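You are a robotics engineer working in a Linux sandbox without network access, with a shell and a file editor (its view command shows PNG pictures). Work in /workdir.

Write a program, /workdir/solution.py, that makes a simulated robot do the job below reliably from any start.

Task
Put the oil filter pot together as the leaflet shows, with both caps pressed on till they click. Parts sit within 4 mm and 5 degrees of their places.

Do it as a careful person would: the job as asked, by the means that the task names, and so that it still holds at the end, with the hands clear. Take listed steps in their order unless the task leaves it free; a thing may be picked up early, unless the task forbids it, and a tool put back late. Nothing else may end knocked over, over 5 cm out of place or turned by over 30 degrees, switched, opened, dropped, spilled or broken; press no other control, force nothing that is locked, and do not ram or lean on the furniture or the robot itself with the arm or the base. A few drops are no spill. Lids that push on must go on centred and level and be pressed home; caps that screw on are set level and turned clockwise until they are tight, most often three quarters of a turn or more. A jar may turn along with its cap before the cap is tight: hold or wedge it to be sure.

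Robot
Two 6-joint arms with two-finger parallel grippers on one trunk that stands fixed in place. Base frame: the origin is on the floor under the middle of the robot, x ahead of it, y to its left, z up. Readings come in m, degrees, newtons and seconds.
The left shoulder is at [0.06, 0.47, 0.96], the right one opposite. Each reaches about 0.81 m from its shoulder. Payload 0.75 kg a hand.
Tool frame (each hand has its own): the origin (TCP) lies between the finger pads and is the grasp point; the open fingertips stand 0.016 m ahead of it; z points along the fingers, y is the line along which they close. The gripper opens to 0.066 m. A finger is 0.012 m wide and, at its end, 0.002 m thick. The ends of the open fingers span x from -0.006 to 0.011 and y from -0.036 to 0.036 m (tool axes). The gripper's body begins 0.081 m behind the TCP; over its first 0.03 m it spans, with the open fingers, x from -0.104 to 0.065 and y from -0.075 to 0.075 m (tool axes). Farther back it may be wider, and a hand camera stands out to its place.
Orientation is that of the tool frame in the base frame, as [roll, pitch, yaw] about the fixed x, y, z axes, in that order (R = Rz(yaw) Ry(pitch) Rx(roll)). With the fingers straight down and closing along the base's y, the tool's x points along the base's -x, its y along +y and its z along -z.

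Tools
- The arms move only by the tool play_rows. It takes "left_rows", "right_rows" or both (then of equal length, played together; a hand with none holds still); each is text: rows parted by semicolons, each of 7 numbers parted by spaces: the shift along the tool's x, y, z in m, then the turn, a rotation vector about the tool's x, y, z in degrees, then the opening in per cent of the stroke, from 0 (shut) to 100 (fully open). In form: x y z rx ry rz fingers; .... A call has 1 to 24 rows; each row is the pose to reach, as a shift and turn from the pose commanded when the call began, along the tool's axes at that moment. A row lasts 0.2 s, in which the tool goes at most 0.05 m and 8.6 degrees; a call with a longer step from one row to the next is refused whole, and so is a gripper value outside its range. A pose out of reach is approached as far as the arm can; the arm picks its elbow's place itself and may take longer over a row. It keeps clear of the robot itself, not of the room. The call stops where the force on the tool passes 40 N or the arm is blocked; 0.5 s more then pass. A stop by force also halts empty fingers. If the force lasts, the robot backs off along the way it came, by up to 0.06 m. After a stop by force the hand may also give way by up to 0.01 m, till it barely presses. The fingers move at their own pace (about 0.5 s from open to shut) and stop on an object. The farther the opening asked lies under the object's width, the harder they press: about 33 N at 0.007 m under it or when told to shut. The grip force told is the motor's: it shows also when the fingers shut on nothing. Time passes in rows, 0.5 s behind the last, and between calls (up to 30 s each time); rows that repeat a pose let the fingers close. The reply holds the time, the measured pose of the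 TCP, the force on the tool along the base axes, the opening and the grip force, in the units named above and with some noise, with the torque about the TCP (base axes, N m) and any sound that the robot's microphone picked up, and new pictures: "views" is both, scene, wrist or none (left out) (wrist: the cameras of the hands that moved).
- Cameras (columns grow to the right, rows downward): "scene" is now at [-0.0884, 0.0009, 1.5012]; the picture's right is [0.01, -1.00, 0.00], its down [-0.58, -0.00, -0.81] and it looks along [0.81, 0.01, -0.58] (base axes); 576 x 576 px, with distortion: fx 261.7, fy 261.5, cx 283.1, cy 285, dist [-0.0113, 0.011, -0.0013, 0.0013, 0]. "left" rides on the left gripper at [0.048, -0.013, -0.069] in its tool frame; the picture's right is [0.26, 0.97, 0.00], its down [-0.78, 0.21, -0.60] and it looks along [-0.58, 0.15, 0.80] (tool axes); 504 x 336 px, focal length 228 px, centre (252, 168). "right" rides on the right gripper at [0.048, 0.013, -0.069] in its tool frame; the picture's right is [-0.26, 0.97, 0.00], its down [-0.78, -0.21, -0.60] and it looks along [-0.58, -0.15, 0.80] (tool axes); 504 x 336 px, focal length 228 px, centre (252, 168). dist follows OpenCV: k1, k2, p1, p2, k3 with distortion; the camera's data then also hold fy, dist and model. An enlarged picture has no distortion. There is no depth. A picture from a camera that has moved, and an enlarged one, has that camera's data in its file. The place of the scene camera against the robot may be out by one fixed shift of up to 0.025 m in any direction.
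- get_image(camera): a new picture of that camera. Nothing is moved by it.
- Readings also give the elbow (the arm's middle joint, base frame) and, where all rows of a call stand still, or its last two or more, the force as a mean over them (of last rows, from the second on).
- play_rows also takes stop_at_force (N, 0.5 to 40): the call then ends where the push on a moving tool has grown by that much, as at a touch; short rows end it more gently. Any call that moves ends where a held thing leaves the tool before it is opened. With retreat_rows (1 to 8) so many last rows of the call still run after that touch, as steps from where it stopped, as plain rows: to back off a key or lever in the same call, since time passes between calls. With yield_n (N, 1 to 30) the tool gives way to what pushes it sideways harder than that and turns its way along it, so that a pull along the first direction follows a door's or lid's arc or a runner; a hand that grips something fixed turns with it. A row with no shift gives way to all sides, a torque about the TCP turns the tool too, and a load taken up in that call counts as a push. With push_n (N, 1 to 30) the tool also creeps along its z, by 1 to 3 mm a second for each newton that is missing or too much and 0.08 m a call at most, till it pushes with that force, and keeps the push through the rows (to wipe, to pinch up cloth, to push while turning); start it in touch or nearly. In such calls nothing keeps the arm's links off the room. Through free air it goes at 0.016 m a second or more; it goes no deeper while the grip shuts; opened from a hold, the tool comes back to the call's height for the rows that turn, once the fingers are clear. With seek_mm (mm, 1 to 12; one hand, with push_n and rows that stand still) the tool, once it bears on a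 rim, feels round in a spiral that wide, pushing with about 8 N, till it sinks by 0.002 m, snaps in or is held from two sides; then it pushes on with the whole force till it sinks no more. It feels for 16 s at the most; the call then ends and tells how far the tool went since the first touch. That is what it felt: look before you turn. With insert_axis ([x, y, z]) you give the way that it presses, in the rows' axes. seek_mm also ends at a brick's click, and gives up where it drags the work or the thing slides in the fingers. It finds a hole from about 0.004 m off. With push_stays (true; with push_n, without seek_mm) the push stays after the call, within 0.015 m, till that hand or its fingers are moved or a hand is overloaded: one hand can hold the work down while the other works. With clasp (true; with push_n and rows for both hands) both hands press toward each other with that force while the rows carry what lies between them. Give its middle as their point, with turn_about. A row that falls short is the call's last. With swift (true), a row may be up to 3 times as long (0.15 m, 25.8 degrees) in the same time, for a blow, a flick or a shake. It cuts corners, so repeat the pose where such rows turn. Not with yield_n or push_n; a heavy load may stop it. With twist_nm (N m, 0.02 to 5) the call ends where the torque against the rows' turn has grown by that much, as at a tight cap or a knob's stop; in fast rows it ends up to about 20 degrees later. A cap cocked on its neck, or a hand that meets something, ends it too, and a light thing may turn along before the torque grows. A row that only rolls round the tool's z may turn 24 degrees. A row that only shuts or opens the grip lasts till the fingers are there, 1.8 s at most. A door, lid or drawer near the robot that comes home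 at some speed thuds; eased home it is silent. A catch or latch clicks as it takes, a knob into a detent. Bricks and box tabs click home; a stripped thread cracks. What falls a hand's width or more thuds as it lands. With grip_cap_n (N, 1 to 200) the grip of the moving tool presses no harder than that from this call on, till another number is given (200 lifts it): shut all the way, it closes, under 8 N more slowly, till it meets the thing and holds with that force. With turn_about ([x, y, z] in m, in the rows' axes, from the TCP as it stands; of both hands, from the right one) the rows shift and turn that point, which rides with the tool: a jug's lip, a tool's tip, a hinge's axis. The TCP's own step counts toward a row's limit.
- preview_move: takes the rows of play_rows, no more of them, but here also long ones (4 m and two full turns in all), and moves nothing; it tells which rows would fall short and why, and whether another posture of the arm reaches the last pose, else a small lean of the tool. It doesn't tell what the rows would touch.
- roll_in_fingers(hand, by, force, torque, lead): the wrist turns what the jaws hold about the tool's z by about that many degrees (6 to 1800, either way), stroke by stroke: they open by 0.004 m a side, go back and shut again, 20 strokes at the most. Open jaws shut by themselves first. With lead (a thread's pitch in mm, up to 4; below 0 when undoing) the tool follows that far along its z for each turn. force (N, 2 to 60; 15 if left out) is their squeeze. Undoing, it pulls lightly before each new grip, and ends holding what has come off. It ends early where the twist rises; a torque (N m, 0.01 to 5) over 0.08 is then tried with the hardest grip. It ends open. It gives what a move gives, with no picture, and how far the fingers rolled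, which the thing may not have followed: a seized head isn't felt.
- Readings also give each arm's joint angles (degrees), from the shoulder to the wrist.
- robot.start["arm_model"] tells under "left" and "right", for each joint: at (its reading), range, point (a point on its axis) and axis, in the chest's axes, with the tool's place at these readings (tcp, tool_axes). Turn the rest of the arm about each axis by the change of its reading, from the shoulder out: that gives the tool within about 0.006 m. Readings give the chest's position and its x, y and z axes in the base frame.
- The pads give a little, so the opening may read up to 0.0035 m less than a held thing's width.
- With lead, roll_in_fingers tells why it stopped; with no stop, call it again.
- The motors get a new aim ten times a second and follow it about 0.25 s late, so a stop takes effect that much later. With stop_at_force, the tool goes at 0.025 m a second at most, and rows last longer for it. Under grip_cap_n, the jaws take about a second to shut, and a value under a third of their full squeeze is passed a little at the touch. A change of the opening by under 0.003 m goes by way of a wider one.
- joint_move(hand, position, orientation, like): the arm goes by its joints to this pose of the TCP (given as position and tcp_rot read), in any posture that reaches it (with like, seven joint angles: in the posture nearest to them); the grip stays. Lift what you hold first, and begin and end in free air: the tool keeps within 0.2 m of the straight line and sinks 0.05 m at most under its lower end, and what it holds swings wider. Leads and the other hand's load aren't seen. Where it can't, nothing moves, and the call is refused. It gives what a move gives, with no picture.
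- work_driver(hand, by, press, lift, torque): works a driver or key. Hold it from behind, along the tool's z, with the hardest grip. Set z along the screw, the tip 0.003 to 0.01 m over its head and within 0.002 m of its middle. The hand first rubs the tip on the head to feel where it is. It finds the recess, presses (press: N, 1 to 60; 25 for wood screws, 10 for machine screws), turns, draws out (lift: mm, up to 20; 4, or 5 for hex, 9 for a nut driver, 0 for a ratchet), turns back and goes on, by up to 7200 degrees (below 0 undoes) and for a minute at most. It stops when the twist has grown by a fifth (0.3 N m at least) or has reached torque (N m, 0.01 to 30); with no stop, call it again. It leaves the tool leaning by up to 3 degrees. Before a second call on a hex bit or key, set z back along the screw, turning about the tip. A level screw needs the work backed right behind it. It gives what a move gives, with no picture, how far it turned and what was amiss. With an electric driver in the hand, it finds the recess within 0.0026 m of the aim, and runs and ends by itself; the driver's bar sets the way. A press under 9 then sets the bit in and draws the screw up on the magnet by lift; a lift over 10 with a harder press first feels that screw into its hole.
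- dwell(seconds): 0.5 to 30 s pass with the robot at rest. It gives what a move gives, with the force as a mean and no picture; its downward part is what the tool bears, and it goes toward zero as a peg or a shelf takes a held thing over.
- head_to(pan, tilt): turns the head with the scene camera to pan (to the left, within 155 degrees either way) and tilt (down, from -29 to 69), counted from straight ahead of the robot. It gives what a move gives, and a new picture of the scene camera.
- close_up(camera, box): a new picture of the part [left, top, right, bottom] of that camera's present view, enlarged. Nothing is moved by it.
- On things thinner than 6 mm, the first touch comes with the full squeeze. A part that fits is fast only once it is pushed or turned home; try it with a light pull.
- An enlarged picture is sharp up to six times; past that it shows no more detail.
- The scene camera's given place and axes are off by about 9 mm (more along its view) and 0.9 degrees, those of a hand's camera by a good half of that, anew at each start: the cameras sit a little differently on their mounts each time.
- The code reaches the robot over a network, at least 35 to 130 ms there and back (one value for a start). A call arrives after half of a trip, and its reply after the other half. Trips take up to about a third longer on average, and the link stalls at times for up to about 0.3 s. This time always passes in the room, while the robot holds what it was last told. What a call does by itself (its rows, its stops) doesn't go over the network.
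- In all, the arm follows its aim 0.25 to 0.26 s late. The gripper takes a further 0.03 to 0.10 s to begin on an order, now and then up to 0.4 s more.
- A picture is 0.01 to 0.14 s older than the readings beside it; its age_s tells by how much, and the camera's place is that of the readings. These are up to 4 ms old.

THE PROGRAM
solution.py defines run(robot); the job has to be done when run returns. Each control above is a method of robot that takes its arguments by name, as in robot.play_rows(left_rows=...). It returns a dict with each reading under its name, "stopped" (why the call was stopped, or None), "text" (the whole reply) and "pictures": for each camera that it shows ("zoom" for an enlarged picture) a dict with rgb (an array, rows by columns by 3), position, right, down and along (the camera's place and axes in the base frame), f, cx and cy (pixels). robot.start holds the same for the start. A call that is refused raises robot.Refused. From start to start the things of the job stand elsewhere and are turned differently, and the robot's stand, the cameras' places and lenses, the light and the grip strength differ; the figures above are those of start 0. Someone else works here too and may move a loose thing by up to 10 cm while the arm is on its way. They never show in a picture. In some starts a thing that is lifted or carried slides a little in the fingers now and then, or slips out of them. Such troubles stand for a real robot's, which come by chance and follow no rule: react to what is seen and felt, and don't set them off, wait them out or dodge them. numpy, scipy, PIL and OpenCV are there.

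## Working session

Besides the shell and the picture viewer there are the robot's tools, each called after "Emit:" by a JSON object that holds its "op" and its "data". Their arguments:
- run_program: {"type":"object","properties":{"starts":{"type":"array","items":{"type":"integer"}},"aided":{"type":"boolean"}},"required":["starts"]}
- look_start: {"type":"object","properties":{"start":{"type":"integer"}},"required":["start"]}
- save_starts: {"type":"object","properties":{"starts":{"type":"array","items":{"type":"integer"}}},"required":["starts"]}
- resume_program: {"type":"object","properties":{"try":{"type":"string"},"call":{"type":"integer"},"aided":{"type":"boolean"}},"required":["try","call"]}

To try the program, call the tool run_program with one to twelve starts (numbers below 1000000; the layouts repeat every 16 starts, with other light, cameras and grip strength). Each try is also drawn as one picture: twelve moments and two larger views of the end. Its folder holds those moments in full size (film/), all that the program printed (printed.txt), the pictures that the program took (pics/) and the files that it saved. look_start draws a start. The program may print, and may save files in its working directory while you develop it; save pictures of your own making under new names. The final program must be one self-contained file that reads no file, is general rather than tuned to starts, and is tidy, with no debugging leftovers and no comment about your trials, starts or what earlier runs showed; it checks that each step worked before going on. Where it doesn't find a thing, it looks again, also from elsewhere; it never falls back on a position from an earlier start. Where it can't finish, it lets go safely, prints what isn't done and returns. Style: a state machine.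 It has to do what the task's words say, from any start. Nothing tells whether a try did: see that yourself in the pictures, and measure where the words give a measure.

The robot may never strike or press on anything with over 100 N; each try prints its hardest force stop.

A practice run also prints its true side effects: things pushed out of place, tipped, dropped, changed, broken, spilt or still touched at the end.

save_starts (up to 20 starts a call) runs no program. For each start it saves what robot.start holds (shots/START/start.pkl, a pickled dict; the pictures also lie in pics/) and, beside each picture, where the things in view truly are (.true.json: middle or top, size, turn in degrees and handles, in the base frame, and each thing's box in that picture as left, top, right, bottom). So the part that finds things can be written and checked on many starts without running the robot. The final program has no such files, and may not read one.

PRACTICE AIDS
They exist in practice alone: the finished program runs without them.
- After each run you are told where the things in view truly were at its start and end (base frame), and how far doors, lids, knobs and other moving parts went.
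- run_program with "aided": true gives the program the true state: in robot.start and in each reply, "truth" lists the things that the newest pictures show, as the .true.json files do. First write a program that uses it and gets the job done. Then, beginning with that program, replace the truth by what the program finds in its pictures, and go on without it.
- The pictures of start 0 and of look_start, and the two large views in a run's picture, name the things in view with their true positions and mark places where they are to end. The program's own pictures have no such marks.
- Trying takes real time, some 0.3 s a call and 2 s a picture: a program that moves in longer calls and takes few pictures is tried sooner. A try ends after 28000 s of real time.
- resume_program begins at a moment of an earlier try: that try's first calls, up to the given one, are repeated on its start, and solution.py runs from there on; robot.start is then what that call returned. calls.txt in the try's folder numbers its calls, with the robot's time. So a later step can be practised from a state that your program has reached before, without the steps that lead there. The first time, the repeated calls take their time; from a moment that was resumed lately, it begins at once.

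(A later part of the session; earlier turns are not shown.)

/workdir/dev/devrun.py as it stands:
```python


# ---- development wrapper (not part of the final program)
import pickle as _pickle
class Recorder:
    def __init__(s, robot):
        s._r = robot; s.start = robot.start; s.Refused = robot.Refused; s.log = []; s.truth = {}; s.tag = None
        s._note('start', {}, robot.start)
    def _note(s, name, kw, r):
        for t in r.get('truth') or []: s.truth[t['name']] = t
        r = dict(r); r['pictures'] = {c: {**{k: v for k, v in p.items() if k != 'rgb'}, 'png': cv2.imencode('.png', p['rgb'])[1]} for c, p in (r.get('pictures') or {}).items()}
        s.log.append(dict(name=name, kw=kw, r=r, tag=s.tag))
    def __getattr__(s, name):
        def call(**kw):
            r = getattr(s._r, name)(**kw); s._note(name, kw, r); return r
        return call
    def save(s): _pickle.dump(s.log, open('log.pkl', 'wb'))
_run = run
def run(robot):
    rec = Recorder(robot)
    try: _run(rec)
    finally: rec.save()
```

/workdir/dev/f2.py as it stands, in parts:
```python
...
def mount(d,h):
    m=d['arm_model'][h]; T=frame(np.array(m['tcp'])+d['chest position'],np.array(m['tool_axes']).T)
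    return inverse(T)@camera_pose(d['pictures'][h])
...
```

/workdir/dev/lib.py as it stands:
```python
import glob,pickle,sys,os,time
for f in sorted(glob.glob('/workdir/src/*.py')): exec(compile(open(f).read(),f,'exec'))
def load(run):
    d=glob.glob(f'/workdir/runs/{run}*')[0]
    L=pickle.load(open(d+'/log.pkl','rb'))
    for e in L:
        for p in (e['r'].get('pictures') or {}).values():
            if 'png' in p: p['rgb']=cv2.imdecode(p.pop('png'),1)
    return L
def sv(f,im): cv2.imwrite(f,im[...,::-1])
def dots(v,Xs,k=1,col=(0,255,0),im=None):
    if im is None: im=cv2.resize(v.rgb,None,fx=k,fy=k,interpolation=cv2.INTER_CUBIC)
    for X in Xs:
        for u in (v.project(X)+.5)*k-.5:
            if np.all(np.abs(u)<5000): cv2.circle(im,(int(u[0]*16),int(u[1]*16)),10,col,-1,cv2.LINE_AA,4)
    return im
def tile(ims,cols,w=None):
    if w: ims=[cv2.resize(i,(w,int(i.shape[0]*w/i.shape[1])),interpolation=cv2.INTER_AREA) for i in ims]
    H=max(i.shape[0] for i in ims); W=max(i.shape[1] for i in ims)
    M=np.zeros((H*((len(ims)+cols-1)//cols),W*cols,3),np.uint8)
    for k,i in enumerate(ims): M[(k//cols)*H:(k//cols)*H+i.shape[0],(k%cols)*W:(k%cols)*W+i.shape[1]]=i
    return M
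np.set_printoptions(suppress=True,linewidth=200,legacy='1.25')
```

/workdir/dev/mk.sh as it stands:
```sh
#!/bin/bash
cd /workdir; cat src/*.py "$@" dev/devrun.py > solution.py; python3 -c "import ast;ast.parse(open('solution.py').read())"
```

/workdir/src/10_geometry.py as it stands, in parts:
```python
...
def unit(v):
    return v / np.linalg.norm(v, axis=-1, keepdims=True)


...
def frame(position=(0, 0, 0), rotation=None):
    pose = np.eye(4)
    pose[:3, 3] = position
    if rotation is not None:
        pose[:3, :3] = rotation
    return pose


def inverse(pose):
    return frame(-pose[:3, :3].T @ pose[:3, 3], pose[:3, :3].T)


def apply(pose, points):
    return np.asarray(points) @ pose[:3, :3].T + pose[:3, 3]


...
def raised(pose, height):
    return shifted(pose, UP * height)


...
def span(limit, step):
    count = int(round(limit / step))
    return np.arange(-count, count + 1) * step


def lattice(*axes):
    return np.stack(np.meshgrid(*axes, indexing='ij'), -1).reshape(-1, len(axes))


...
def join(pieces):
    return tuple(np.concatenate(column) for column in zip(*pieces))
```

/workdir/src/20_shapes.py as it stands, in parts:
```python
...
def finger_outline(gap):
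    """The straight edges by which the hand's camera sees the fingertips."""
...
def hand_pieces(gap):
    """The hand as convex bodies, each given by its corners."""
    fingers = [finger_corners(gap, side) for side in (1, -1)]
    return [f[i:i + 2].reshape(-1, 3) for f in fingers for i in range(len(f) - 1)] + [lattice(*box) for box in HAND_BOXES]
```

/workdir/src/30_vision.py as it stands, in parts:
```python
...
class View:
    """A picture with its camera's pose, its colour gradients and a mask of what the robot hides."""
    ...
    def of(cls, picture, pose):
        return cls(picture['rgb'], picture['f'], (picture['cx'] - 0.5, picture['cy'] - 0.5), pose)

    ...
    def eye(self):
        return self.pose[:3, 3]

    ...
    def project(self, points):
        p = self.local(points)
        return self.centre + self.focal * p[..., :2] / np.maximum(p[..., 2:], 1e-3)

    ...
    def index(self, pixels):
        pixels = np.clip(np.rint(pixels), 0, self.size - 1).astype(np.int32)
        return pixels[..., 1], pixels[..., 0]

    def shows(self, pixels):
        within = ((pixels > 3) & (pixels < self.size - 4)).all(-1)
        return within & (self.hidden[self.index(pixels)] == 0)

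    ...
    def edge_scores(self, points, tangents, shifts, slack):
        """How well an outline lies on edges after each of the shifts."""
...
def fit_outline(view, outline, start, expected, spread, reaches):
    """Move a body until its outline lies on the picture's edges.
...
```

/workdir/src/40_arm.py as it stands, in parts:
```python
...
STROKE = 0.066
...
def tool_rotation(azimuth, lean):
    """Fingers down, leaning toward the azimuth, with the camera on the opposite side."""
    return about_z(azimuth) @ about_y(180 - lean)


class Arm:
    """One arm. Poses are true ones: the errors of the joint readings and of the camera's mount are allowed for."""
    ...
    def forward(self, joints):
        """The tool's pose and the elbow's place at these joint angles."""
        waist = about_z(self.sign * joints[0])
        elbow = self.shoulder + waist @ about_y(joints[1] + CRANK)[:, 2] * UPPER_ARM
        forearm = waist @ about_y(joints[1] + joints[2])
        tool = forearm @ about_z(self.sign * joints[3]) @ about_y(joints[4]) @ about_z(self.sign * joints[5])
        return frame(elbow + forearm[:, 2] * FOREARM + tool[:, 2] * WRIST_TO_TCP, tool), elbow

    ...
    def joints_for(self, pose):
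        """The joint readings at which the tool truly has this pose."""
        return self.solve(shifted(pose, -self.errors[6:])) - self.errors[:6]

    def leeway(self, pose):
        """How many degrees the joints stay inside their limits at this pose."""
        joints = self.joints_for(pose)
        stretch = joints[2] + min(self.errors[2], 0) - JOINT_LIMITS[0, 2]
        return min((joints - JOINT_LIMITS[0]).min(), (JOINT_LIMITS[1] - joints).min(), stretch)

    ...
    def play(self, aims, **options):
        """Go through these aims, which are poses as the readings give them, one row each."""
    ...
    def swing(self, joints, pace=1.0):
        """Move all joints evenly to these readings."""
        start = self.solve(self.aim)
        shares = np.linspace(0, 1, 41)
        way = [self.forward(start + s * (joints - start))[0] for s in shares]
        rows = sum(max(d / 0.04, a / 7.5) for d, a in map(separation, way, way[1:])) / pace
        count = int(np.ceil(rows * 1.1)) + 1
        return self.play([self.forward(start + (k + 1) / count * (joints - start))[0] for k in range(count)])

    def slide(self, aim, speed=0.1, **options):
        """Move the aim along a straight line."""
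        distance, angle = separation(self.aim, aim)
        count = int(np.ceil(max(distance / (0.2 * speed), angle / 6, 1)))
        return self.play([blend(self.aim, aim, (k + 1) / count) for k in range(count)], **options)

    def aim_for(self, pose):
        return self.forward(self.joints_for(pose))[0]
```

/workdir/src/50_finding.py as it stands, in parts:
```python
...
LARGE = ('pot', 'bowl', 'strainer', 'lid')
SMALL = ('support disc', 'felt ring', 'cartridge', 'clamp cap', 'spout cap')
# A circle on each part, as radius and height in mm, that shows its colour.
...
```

View /tmp/a.png

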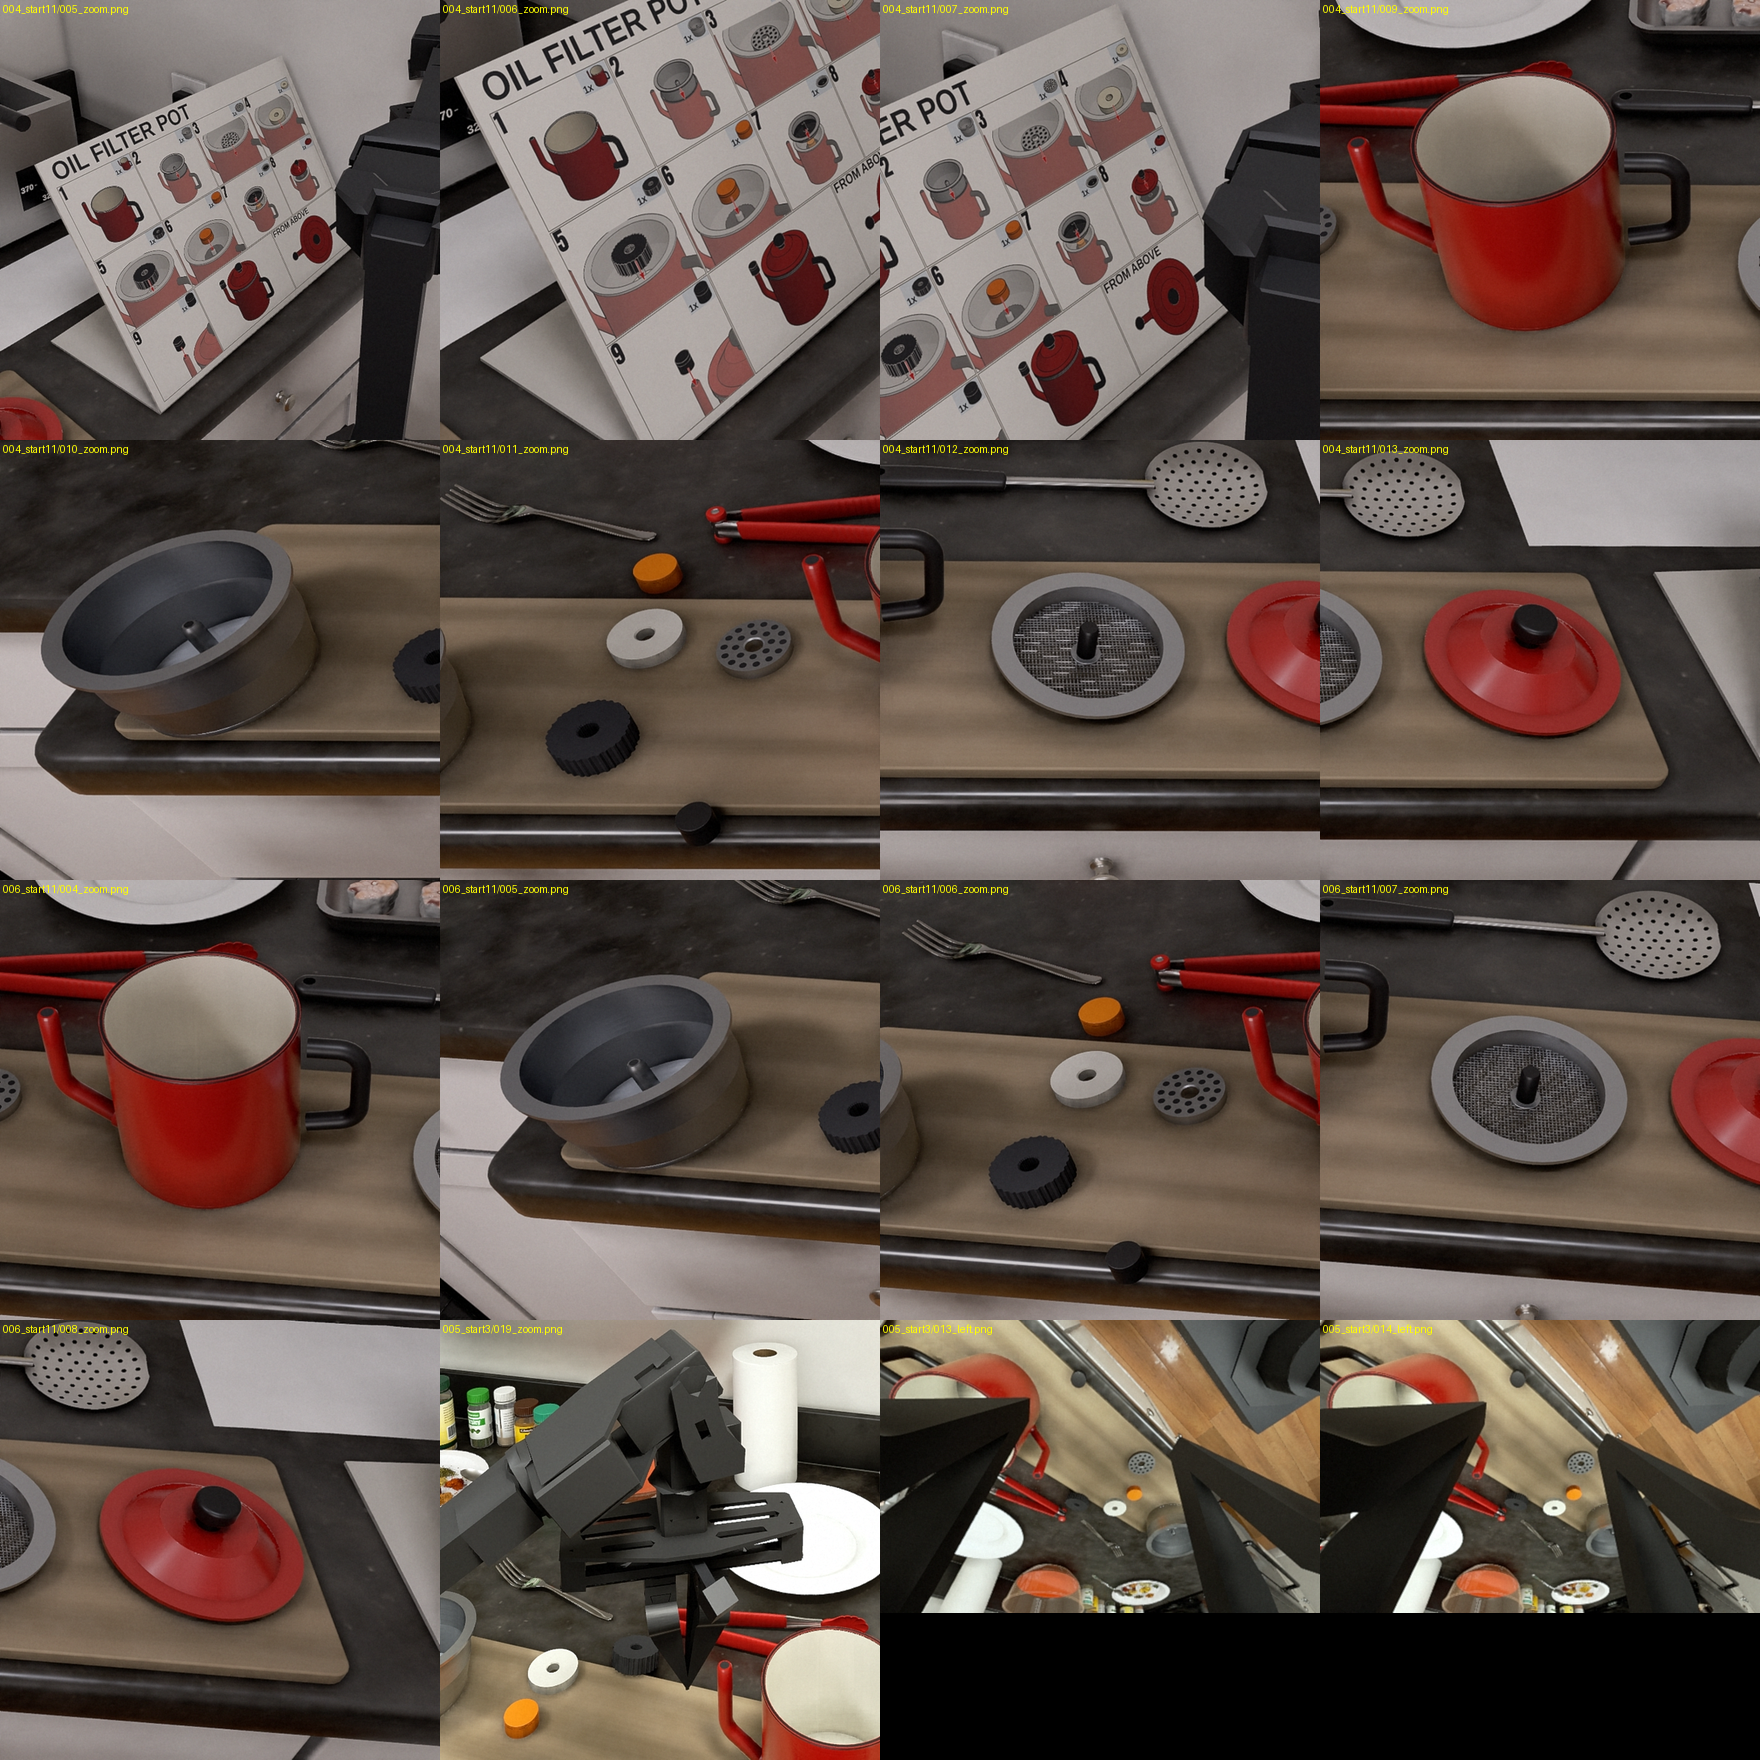

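```bash
cd /workdir/dev && time python3 s2.py 008_start9 | cut -c1-150
```

```text
  fingers [-9.1  2.9 10.3] 0.92
  fingers [-9.2  3.  11. ] 0.88
  fingers [ 6.9  1.5 -2. ] 0.97
  fingers [ 6.9  1.5 -1.4] 0.96
0 left bowl sup 0.88 seen 0.73 err [-1. 15.  8.] tilt 2.6 (array([148., 132., 122.]), 0.26)
0 left strainer sup 0.57 seen 0.77 err [ 68. 691.  25.] tilt 9.7 (array([138., 124., 115.]), 0.39)
1 left pot sup 0.58 seen 0.61 err [10. 10. -3.] tilt 2.7 (array([140., 121., 100.]), 0.72)
2 left pot sup 0.63 seen 0.82 err [12.  2.  3.] tilt 1.3 (array([147., 123.,  99.]), 0.66)
2 left bowl sup 0.68 seen 0.36 err [ -96. -617.   53.] tilt 13.3 (array([133., 120., 111.]), 0.34)
2 left strainer sup 0.92 seen 0.45 err [-4. 18. 31.] tilt 2.5 (array([133., 120., 111.]), 0.04)
2 left lid sup 0.91 seen 0.50 err [ 31. 205.  25.] tilt 1.3 (array([62.5, 53. , 45.5]), 0.3)
3 left pot sup 0.70 seen 0.80 err [ 9. 11. -2.] tilt 3.1 (array([140., 111.,  87.]), 0.8)
3 left lid sup 0.55 seen 1.00 err [ 17.  23. -19.] tilt 1.2 (array([147. ,  56. ,  48.5]), 0.46)
4 left bowl sup 0.80 seen 1.00 err [ 5. 10.  8.] tilt 3.3 (array([184.5, 171. , 166. ]), 0.48)
6 left bowl sup 0.84 seen 0.58 err [-1. 11.  3.] tilt 1.5 (array([207.5, 195.5, 191.5]), 0.24)
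6 left strainer sup 0.69 seen 0.52 err [ 19. 686.  39.] tilt 17.9 (array([216., 203., 197.]), 0.32)
7 right strainer sup 0.73 seen 0.97 err [ -27. -199.   -5.] tilt 1.2 (array([181.5,  52. ,  42.5]), 0.24)
7 right lid sup 0.78 seen 0.97 err [-1. -4.  1.] tilt 1.3 (array([163.,  37.,  28.]), 0.48)
8 right strainer sup 0.83 seen 0.94 err [ 2. -3.  2.] tilt 0.6 (array([147., 137., 129.]), 0.19)
8 right lid sup 0.92 seen 0.94 err [ 27. 192.   9.] tilt 1.0 (array([78., 71., 68.]), 0.48)
9 right pot sup 0.75 seen 1.00 err [-10.  -2.  -4.] tilt 3.0 (array([148. , 119.5,  97. ]), 0.71)
9 right bowl sup 0.65 seen 1.00 err [ 157. -131.   44.] tilt 2.4 (array([175. , 160.5, 152.5]), 0.5)
9 right strainer sup 0.77 seen 1.00 err [-2. -4. -0.] tilt 0.4 (array([205.5, 198.5, 196. ]), 0.37)
9 right lid sup 0.87 seen 1.00 err [ 24. 191.   6.] tilt 0.6 (array([82.5, 77. , 74. ]), 0.55)
10 right strainer sup 0.69 seen 1.00 err [ -21. -201.   -6.] tilt 2.4 (array([162.,  50.,  46.]), 0.44)
10 right lid sup 0.73 seen 1.00 err [ 4. -6.  1.] tilt 1.9 (array([147.5,  36.5,  28. ]), 0.42)
11 right bowl sup 0.65 seen 1.00 err [137. -76.  39.] tilt 3.1 (array([156.5, 141. , 135.5]), 0.5)
11 right lid sup 0.58 seen 1.00 err [284. 989.  29.] tilt 6.4 (array([147. , 126. ,  88.5]), 0.42)
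1.8612372875213623
real	0m26.627s
user	0m26.034s
sys	0m0.680s
```

View /tmp/a.png

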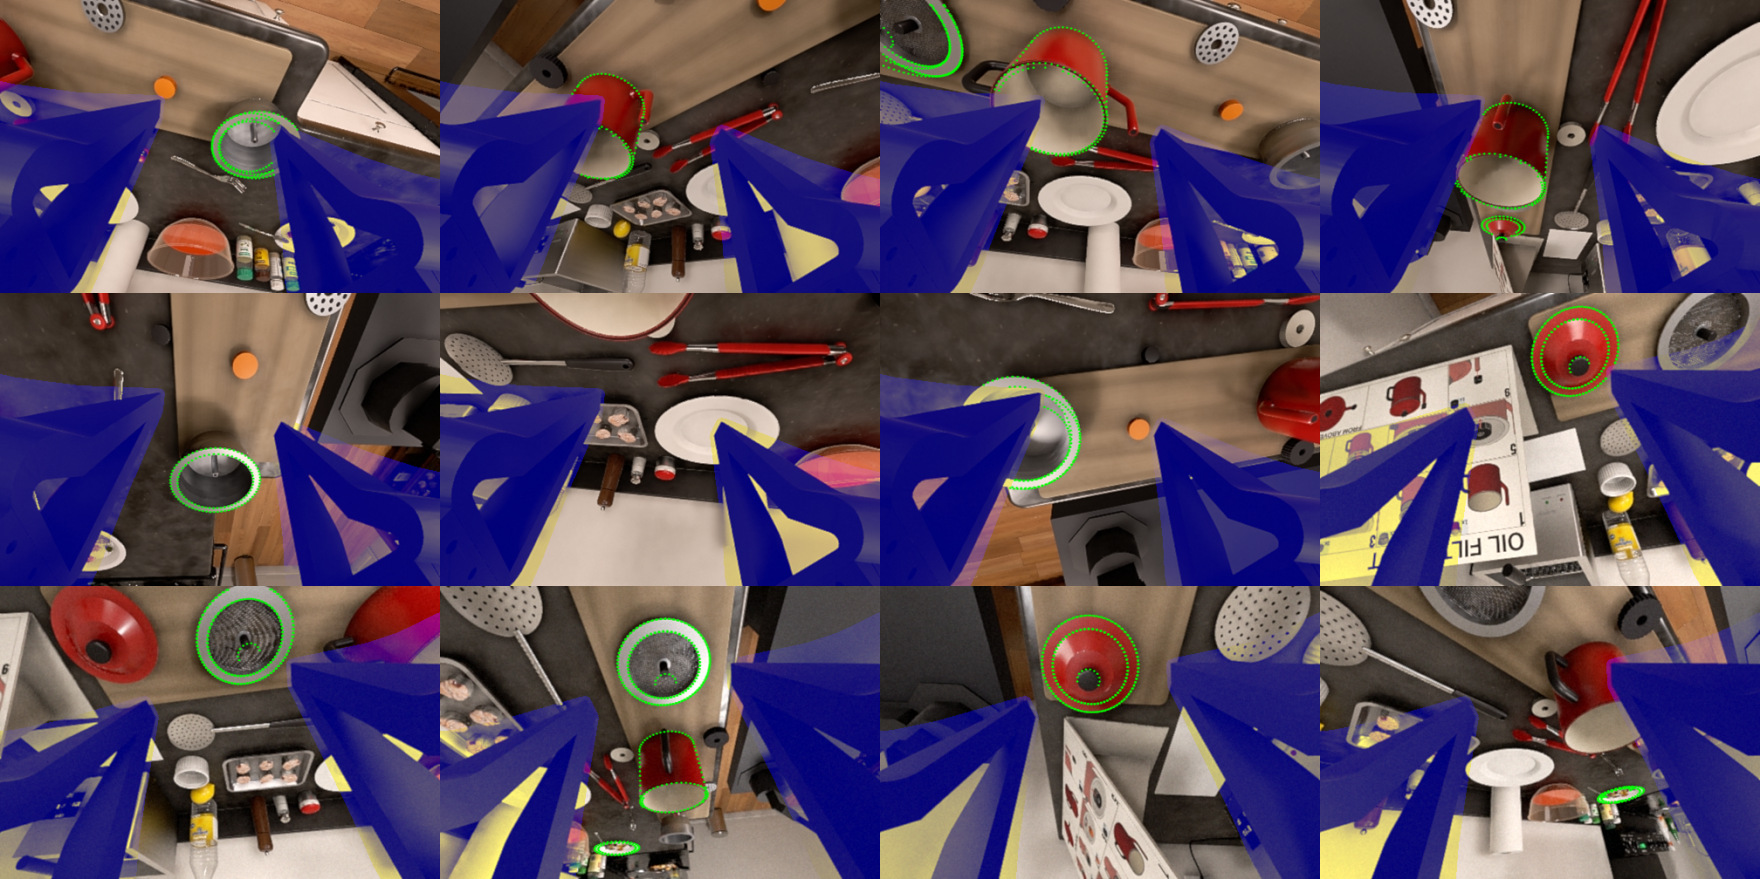

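```bash
cd /workdir && cat > dev/e4.py <<'EOF'

def gaze(a, target, dist, az, lean, pixel=(252, 85)):
    R = tool_rotation(az, lean)
    ray = R @ a.mount[:3, :3] @ unit(np.array([(pixel[0] - 252) / 227.5, (pixel[1] - 168) / 227.5, 1]))
    return frame(np.asarray(target) - dist * ray - R @ a.mount[:3, 3], R)
def zoom(robot, a, target, radius):
    p = apply(inverse(a.pose @ a.mount), target); u = 227.5 * p[:2] / p[2] + [252, 168]
    h = np.clip(227.5 * radius / p[2] + 12, 28, 168); h = int(h / 2) * 2; w = h * 3 // 2
    u = np.clip(u, [w, h], [504 - w, 336 - h]).astype(int)
    return robot.close_up(camera=a.side, box=[int(u[0] - w), int(u[1] - h), int(u[0] + w), int(u[1] + h)])
def go(a, p):
    if a.leeway(p) < 0: print('leeway', a.side, a.leeway(p), a.joints_for(p).round()); return False
    high = raised(a.pose, max(0, 1.16 - a.pose[2, 3]))
    a.slide(a.aim_for(high), 0.2)
    a.swing(a.joints_for(raised(p, max(0, 1.16 - p[2, 3]))))
    st = a.slide(a.aim_for(p), 0.15)
    if st: print('stopped', st)
    return True
def fingers(robot, arm):
    X, T = finger_outline(STROKE); robot.tag = 'fingers'
    pics = [robot.get_image(camera=arm.side)['pictures'][arm.side], robot.close_up(camera=arm.side, box=[102, 30, 402, 230])['pictures']['zoom']]
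    sh = lattice(span(.021, .0015), span(.015, .0015), span(.027, .0015))
    pose = frame(sh[View.of(pics[0], arm.given_mount).edge_scores(X, T, sh, 2).argmax()])
    for p in pics:
        v = View.of(p, arm.given_mount)
        def outline(pose):
            ok = v.shows(v.project(apply(pose, X))); return X[ok], T[ok], ok.mean()
        pose = fit_outline(v, outline, pose, np.eye(4), [.01] * 6, [5, 4, 3, 2, 2]).pose
    arm.mount = inverse(pose) @ arm.given_mount
def run(robot):
    L, R = Arm(robot, 'left'), Arm(robot, 'right')
    park = {L: frame((0.34, 0.50, 1.30), tool_rotation(-15, 65)), R: frame((0.30, -0.42, 1.32), tool_rotation(20, 65))}
    for a in (L, R): a.swing(a.joints_for(park[a])); fingers(robot, a)
    for op in (0.036, 0.008, STROKE):
        L.opening = op; L.play([L.aim] * 4); robot.tag = 'gap'; robot.get_image(camera='left')
    C = {'pot': (0.403, 0.118, 0.99), 'spout': (0.403, 0.228, 1.04), 'bowl': (0.337, 0.531, 0.975), 'post': (0.337, 0.531, 0.96), 'support disc': (0.428, 0.299, 0.93),
         'felt ring': (0.438, 0.384, 0.931), 'cartridge': (0.338, 0.384, 0.935), 'clamp cap': (0.523, 0.408, 0.921), 'spout cap': (0.276, 0.296, 0.923),
         'strainer': (0.387, -0.099, 0.941), 'lid': (0.386, -0.271, 0.951)}
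    plan = [(L, 'pot', .3, -45, 0, .09, 'spout'), (L, 'pot', .3, -10, 25, .1, 'spout'), (L, 'pot', .28, -85, 30, .1, 'spout'), (L, 'pot', .26, 140, -22, .09, None),
            (L, 'support disc', .19, -30, 0, .03, 'felt ring'), (L, 'support disc', .22, -60, 45, .03, None), (L, 'cartridge', .2, 160, -5, .03, None), (L, 'clamp cap', .2, -10, 30, .02, 'felt ring'),
            (L, 'spout cap', .2, -120, 10, .015, None), (L, 'bowl', .22, 170, -5, .07, 'post'), (L, 'bowl', .22, 90, 15, .07, 'post'), (L, 'bowl', .26, 90, 48, .07, None),
            (L, None), (R, 'strainer', .2, 30, -5, .07, None), (R, 'strainer', .24, 80, 45, .06, 'pot'), (R, 'lid', .2, 30, 0, .07, None), (R, 'lid', .24, 170, 35, .06, None), (R, 'pot', .3, 30, 25, .1, None)]
    for a, n, *rest in plan:
        robot.tag = None
        if n is None: go(a, park[a]); continue
        dist, az, lean, rad, more = rest
        if not go(a, gaze(a, C[n], dist, az, lean)): continue
        robot.tag = n; zoom(robot, a, C[n], rad)
        if more: robot.tag = more; zoom(robot, a, C[more], 0.08 if more == 'pot' else 0.025)
    robot.tag = None
    go(R, park[R])
    t = np.array([0.42, 0.05, 1.3])
    L.opening = 0.05
    go(L, frame(t, tool_rotation(-60, 80)))
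    for az, lean in ((115, 70), (80, 60), (35, 60)):
        robot.tag = None
        p = gaze(R, t - 0.03 * L.pose[:3, 2], 0.24, az, lean); R.swing(R.joints_for(p)); print(R.leeway(p))
        robot.tag = 'hand'; zoom(robot, R, t - 0.04 * L.pose[:3, 2], 0.06)
EOF
cat > /tmp/chk.py <<'EOF'
import sys; sys.path.insert(0,'/workdir/dev')
from lib import *
exec(open('/workdir/dev/e4.py').read())
L0=load('008_start9')
class Rb: start=L0[0]['r']
L,R=Arm(Rb,'left'),Arm(Rb,'right')
src=open('/workdir/dev/e4.py').read()
exec('\n'.join(l[4:] for l in src[src.index("    C = {"):src.index("    for a, n, *rest")].split('\n')))
for a,n,*rest in plan:
    if n is None: continue
    p=gaze(a,C[n],*rest[:3]); print(n,rest,p[:3,3].round(3),round(a.leeway(p)),a.joints_for(p).round(), min(apply(p,c)[:,2].min() for c in hand_pieces(.066)).round(3))
t=np.array([.42,.05,1.3]); q=frame(t, tool_rotation(-60, 80)); print(L.leeway(q))
for az, lean in ((115, 70), (80, 60), (35, 60)):
    p = gaze(R, t - 0.03 * q[:3, 2], 0.24, az, lean); print(p[:3,3].round(3),R.leeway(p),R.joints_for(p).round())
EOF
python3 /tmp/chk.py
```

```text
pot [0.3, -45, 0, 0.09, 'spout'] [0.37  0.137 1.21 ] -20 [ 47.  34.  12.  -0. 135.   2.] 1.194
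pot [0.3, -10, 25, 0.1, 'spout'] [0.277 0.13  1.174] 30 [ 68.   2.  70. -21.  94.  53.] 1.156
pot [0.28, -85, 30, 0.1, 'spout'] [0.383 0.244 1.148] 37 [ 22.  -3.  82.  27.  87. -61.] 1.131
pot [0.26, 140, -22, 0.09, None] [0.374 0.152 1.168] -2 [  46.    6.   65.   -2.   88. -174.] 1.152
support disc [0.19, -30, 0, 0.03, 'felt ring'] [0.422 0.3   1.045] 35 [25.  8. 83.  0. 89. -5.] 1.029
support disc [0.22, -60, 45, 0.03, None] [0.368 0.394 1.021] 41 [-11. -19. 129.  49.  63. -91.] 1.004
cartridge [0.2, 160, -5, 0.03, None] [0.337 0.387 1.06 ] -4 [ 16. -17. 108.   0.  84. 176.] 1.043
clamp cap [0.2, -10, 30, 0.02, 'felt ring'] [0.454 0.417 1.024] 42 [  7. -10. 114.   2.  47.  -4.] 1.006
spout cap [0.2, -120, 10, 0.015, None] [0.289 0.324 1.044] 38 [ 25. -16. 111.  10.  86. -95.] 1.027
bowl [0.22, 170, -5, 0.07, 'post'] [0.34  0.535 1.119] 16 [-14. -16.  96.   2.  96. 156.] 1.103
bowl [0.22, 90, 15, 0.07, 'post'] [0.341 0.48  1.11 ] 25 [  8. -14.  97. -15.  99.  96.] 1.092
bowl [0.26, 90, 48, 0.07, None] [0.344 0.379 1.078] 12 [ 40.   3.  96. -38. 112. 125.] 1.061
strainer [0.2, 30, -5, 0.07, None] [ 0.389 -0.096  1.064] -1 [ 48.  39.  31.   2. 115.  19.] 1.048
strainer [0.24, 80, 45, 0.06, 'pot'] [ 0.361 -0.223  1.042] 52 [ 21. -10. 116.  46.  57. -79.] 1.025
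lid [0.2, 30, 0, 0.07, None] [ 0.379 -0.273  1.074] 31 [32.  3. 84. -0. 93.  2.] 1.058
lid [0.24, 170, 35, 0.06, None] [ 0.491 -0.294  1.072] -21 [  16.   53.   12.   26.  145. -136.] 1.055
pot [0.3, 30, 25, 0.1, None] [0.291 0.064 1.173] -20 [ 72.  41.  12. -17. 107.  34.] 1.155
24.73521891660458
[ 0.468 -0.069  1.343] -19.791796608127157 [ 25.  39.  12.  74. 102. -52.]
[ 0.375 -0.07   1.37 ] -19.791796608127157 [ 39.  24.  12.  35.  91. -23.]
[ 0.281 -0.006  1.37 ] -19.791796608127157 [ 78.  25.  12. -36.  91.  24.]
```

```bash
cd /workdir && python3 - <<'EOF'
s=open('dev/e4.py').read()
s=s.replace("(L, 'pot', .3, -45, 0, .09, 'spout')","(L, 'pot', .26, -45, 8, .09, 'spout')").replace("(L, 'pot', .26, 140, -22, .09, None)","(L, 'pot', .26, 120, -22, .09, None)").replace("'cartridge', .2, 160, -5","'cartridge', .2, 140, -5")
s=s.replace("(R, 'strainer', .2, 30, -5, .07, None)","(R, 'strainer', .2, 30, 2, .07, None)").replace("(R, 'lid', .24, 170, 35, .06, None)","(R, 'lid', .24, 60, 50, .06, None)").replace("(R, 'pot', .3, 30, 25, .1, None)","(R, 'pot', .3, 30, 42, .1, None)")
s=s.replace("t = np.array([0.42, 0.05, 1.3])","t = np.array([0.38, -0.1, 1.25])").replace("((115, 70), (80, 60), (35, 60))","((120, 72), (75, 70), (30, 72))")
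open('dev/e4.py','w').write(s)
s=open('/tmp/chk.py').read().replace("[.42,.05,1.3]","[.38,-.1,1.25]").replace("((115, 70), (80, 60), (35, 60))","((120, 72), (75, 70), (30, 72))")
open('/tmp/chk.py','w').write(s)
EOF
python3 /tmp/chk.py | cut -c1-100; dev/mk.sh dev/e4.py
```

```text
pot [0.26, -45, 8, 0.09, 'spout'] [0.362 0.149 1.166] 15 [ 47.  17.  46.  -0. 109.   2.] 1.149
pot [0.3, -10, 25, 0.1, 'spout'] [0.277 0.13  1.174] 30 [ 68.   2.  70. -21.  94.  53.] 1.156
pot [0.28, -85, 30, 0.1, 'spout'] [0.383 0.244 1.148] 37 [ 22.  -3.  82.  27.  87. -61.] 1.131
pot [0.26, 120, -22, 0.09, None] [0.387 0.16  1.168] 11 [ 40.   7.  62.   7.  89. 161.] 1.152
support disc [0.19, -30, 0, 0.03, 'felt ring'] [0.422 0.3   1.045] 35 [25.  8. 83.  0. 89. -5.] 1.02
support disc [0.22, -60, 45, 0.03, None] [0.368 0.394 1.021] 41 [-11. -19. 129.  49.  63. -91.] 1.00
cartridge [0.2, 140, -5, 0.03, None] [0.338 0.387 1.06 ] 17 [ 15. -16. 107.   2.  84. 155.] 1.043
clamp cap [0.2, -10, 30, 0.02, 'felt ring'] [0.454 0.417 1.024] 42 [  7. -10. 114.   2.  47.  -4.] 1
spout cap [0.2, -120, 10, 0.015, None] [0.289 0.324 1.044] 38 [ 25. -16. 111.  10.  86. -95.] 1.027
bowl [0.22, 170, -5, 0.07, 'post'] [0.34  0.535 1.119] 16 [-14. -16.  96.   2.  96. 156.] 1.103
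bowl [0.22, 90, 15, 0.07, 'post'] [0.341 0.48  1.11 ] 25 [  8. -14.  97. -15.  99.  96.] 1.092
bowl [0.26, 90, 48, 0.07, None] [0.344 0.379 1.078] 12 [ 40.   3.  96. -38. 112. 125.] 1.061
strainer [0.2, 30, 2, 0.07, None] [ 0.376 -0.103  1.063] 22 [49. 25. 53. -1. 99. 19.] 1.047
strainer [0.24, 80, 45, 0.06, 'pot'] [ 0.361 -0.223  1.042] 52 [ 21. -10. 116.  46.  57. -79.] 1.025
lid [0.2, 30, 0, 0.07, None] [ 0.379 -0.273  1.074] 31 [32.  3. 84. -0. 93.  2.] 1.058
lid [0.24, 60, 50, 0.06, None] [ 0.315 -0.386  1.041] 33 [-15. -31. 137.  52.  69. -93.] 1.024
pot [0.3, 30, 42, 0.1, None] [0.25  0.04  1.129] 30 [ 81.  19.  61. -33.  73.  52.] 1.112
17.890505431860596
[ 0.441 -0.214  1.288] -19.791796608127157 [ 11.  40.  12.  87. 116. -55.]
[ 0.32  -0.225  1.293] 54.366123217127125 [ 17. -23.  93.  59.  70. -59.]
[ 0.226 -0.15   1.288] 55.41505107393674 [ 90. -23.  95. -62.  69.  62.]
```

```bash
cd /workdir && sed -i 's/((120, 72), (75, 70), (30, 72))/((108, 85), (70, 70), (30, 72))/' dev/e4.py && sed -i 's/((120, 72), (75, 70), (30, 72))/((108, 85), (70, 70), (30, 72))/' /tmp/chk.py && python3 /tmp/chk.py | tail -3; dev/mk.sh dev/e4.py
```

```text
[ 0.411 -0.23   1.251] 22.689409458719624 [  7.  11.  74.  86. 101. -86.]
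[ 0.307 -0.221  1.293] 57.50837837236908 [ 22. -27.  96.  52.  63. -52.]
[ 0.226 -0.15   1.288] 55.41505107393674 [ 90. -23.  95. -62.  69.  62.]
```

Emit:
{"op": "run_program", "data": {"starts": [11], "aided": true}}

```text
start 11: the program crashed; ended at 139 s after 99 calls; force stops 0; side effects: none; picture: runs/009_start11/film.png
truly, at the start (base frame, m): oil filter pot middle [0.403, 0.116, 0.988], turned -90.0 degrees; filter bowl middle [0.337, 0.531, 0.962], turned -3.0 degrees; support disc middle [0.428, 0.299, 0.93], turned 149.0 degrees; felt filter ring middle [0.438, 0.384, 0.931], turned -90.0 degrees; charcoal cartridge middle [0.338, 0.384, 0.935], turned -90.0 degrees; mesh strainer middle [0.387, -0.099, 0.941], turned -90.0 degrees; oil pot lid middle [0.386, -0.271, 0.951], turned -90.0 degrees; clamp cap middle [0.523, 0.408, 0.921], turned -98.0 degrees; spout cap middle [0.276, 0.296, 0.923], turned 2.0 degrees; oil pot leaflet middle [0.41, -0.628, 1.047], turned -87.0 degrees; oil pot board middle [0.388, 0.119, 0.92], turned -90.0 degrees; sheet of paper towel middle [0.605, -0.46, 0.914], its own corners [[0.53, -0.32, 0.914], [0.53, -0.6, 0.914], [0.68, -0.6, 0.914], [0.68, -0.32, 0.915]], 100% lying open; tongs middle [0.6, 0.245, 0.929], turned -86.0 degrees; deep fryer heat dial middle [0.698, -0.565, 1.004], turned to 270.0 degrees (shut 270.0, open 0.0); corner drawer middle [0.477, -0.609, 0.772], slid to 0.0 (shut 0.0, open 0.38)
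truly, at the end (base frame, m): oil filter pot middle [0.403, 0.116, 0.988], turned -90.0 degrees; filter bowl middle [0.337, 0.531, 0.962], turned -3.0 degrees; support disc middle [0.428, 0.299, 0.93], turned 149.0 degrees; felt filter ring middle [0.438, 0.384, 0.931], turned -90.0 degrees; charcoal cartridge middle [0.338, 0.384, 0.935], turned -90.0 degrees; mesh strainer middle [0.387, -0.099, 0.941], turned -90.0 degrees; oil pot lid middle [0.386, -0.271, 0.951], turned -90.0 degrees; clamp cap middle [0.523, 0.408, 0.921], turned -98.0 degrees; spout cap middle [0.276, 0.296, 0.923], turned 2.0 degrees; oil pot leaflet middle [0.41, -0.627, 1.047], turned -87.0 degrees
truly, parts that move: deep fryer heat dial turns from 270 (shut) to 0 (open) degrees: 270 at the start, 270 to 270 on the way, 270 at the end; corner drawer slides from 0 (shut) to 380 (open) mm: 0 at the start, 0 to 0 on the way, 0 at the end; utensil drawer slides from 0 (shut) to 380 (open) mm: 0 at the start, 0 to 0 on the way, 0 at the end; middle drawer slides from 0 (shut) to 380 (open) mm: 0 at the start, 0 to 0 on the way, 0 at the end
Traceback (most recent call last):
  File "solution.py", line 671, in run
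    try: _run(rec)
         ~~~~^^^^^
  File "solution.py", line 646, in run
    go(L, frame(t, tool_rotation(-60, 80)))
    ~~^^^^^^^^^^^^^^^^^^^^^^^^^^^^^^^^^^^^^
  File "solution.py", line 607, in go
    a.swing(a.joints_for(raised(p, max(0, 1.16 - p[2, 3]))))
    ~~~~~~~^^^^^^^^^^^^^^^^^^^^^^^^^^^^^^^^^^^^^^^^^^^^^^^^^
  File "solution.py", line 514, in swing
    return self.play([self.forward(start + (k + 1) / count * (joints - start))[0] for k in range(count)])
           ~~~~~~~~~^^^^^^^^^^^^^^^^^^^^^^^^^^^^^^^^^^^^^^^^^^^^^^^^^^^^^^^^^^^^^^^^^^^^^^^^^^^^^^^^^^^^^
  File "solution.py", line 503, in play
    if self.send('play_rows', **{f'{self.side}_rows': '; '.join(rows)}, **options)['stopped']:
       ~~~~~~~~~^^^^^^^^^^^^^^^^^^^^^^^^^^^^^^^^^^^^^^^^^^^^^^^^^^^^^^^^^^^^^^^^^^
  File "solution.py", line 490, in send
    self.reply = getattr(self.robot, control)(**arguments)
                 ~~~~~~~~~~~~~~~~~~~~~~~~~~~~^^^^^^^^^^^^^
  File "solution.py", line 665, in call
    r = getattr(s._r, name)(**kw); s._note(name, kw, r); return r
Refused: row 21 steps farther than a row can; nothing moved
```

```bash
cd /workdir && python3 - <<'EOF'
s=open('src/40_arm.py').read()
a=s.index("        shares = np.linspace(0, 1, 41)"); b=s.index("    def slide")
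s=s[:a]+'''        shares = np.linspace(0, 1, 61)
        way = [self.forward(start + s * (joints - start))[0] for s in shares]
        rows = np.cumsum([0] + [max(d / 0.04, a / 7.5) / pace + 1e-6 for d, a in map(separation, way, way[1:])])
        shares = np.interp(np.linspace(0, rows[-1], int(rows[-1]) + 2)[1:], rows, shares)
        return self.play([self.forward(start + s * (joints - start))[0] for s in shares])

'''+s[b:]
open('src/40_arm.py','w').write(s)
EOF
cd dev; cat > /tmp/v.py <<'EOF'
import sys; sys.path.insert(0,'/workdir/dev')
from lib import *
L=load('009_start11')
ims=[]
for k,e in enumerate(L):
    if e['name']=='close_up' and e['tag']!='fingers':
        im=e['r']['pictures']['zoom']['rgb'].copy(); cv2.putText(im,f"{k} {e['tag']}",(5,20),0,.7,(255,255,0),2); ims.append(im)
print(len(ims),ims[0].shape)
sv('/tmp/a.png',tile(ims,5,400))
EOF
python3 /tmp/v.py
```

```text
25 (336, 504, 3)
```

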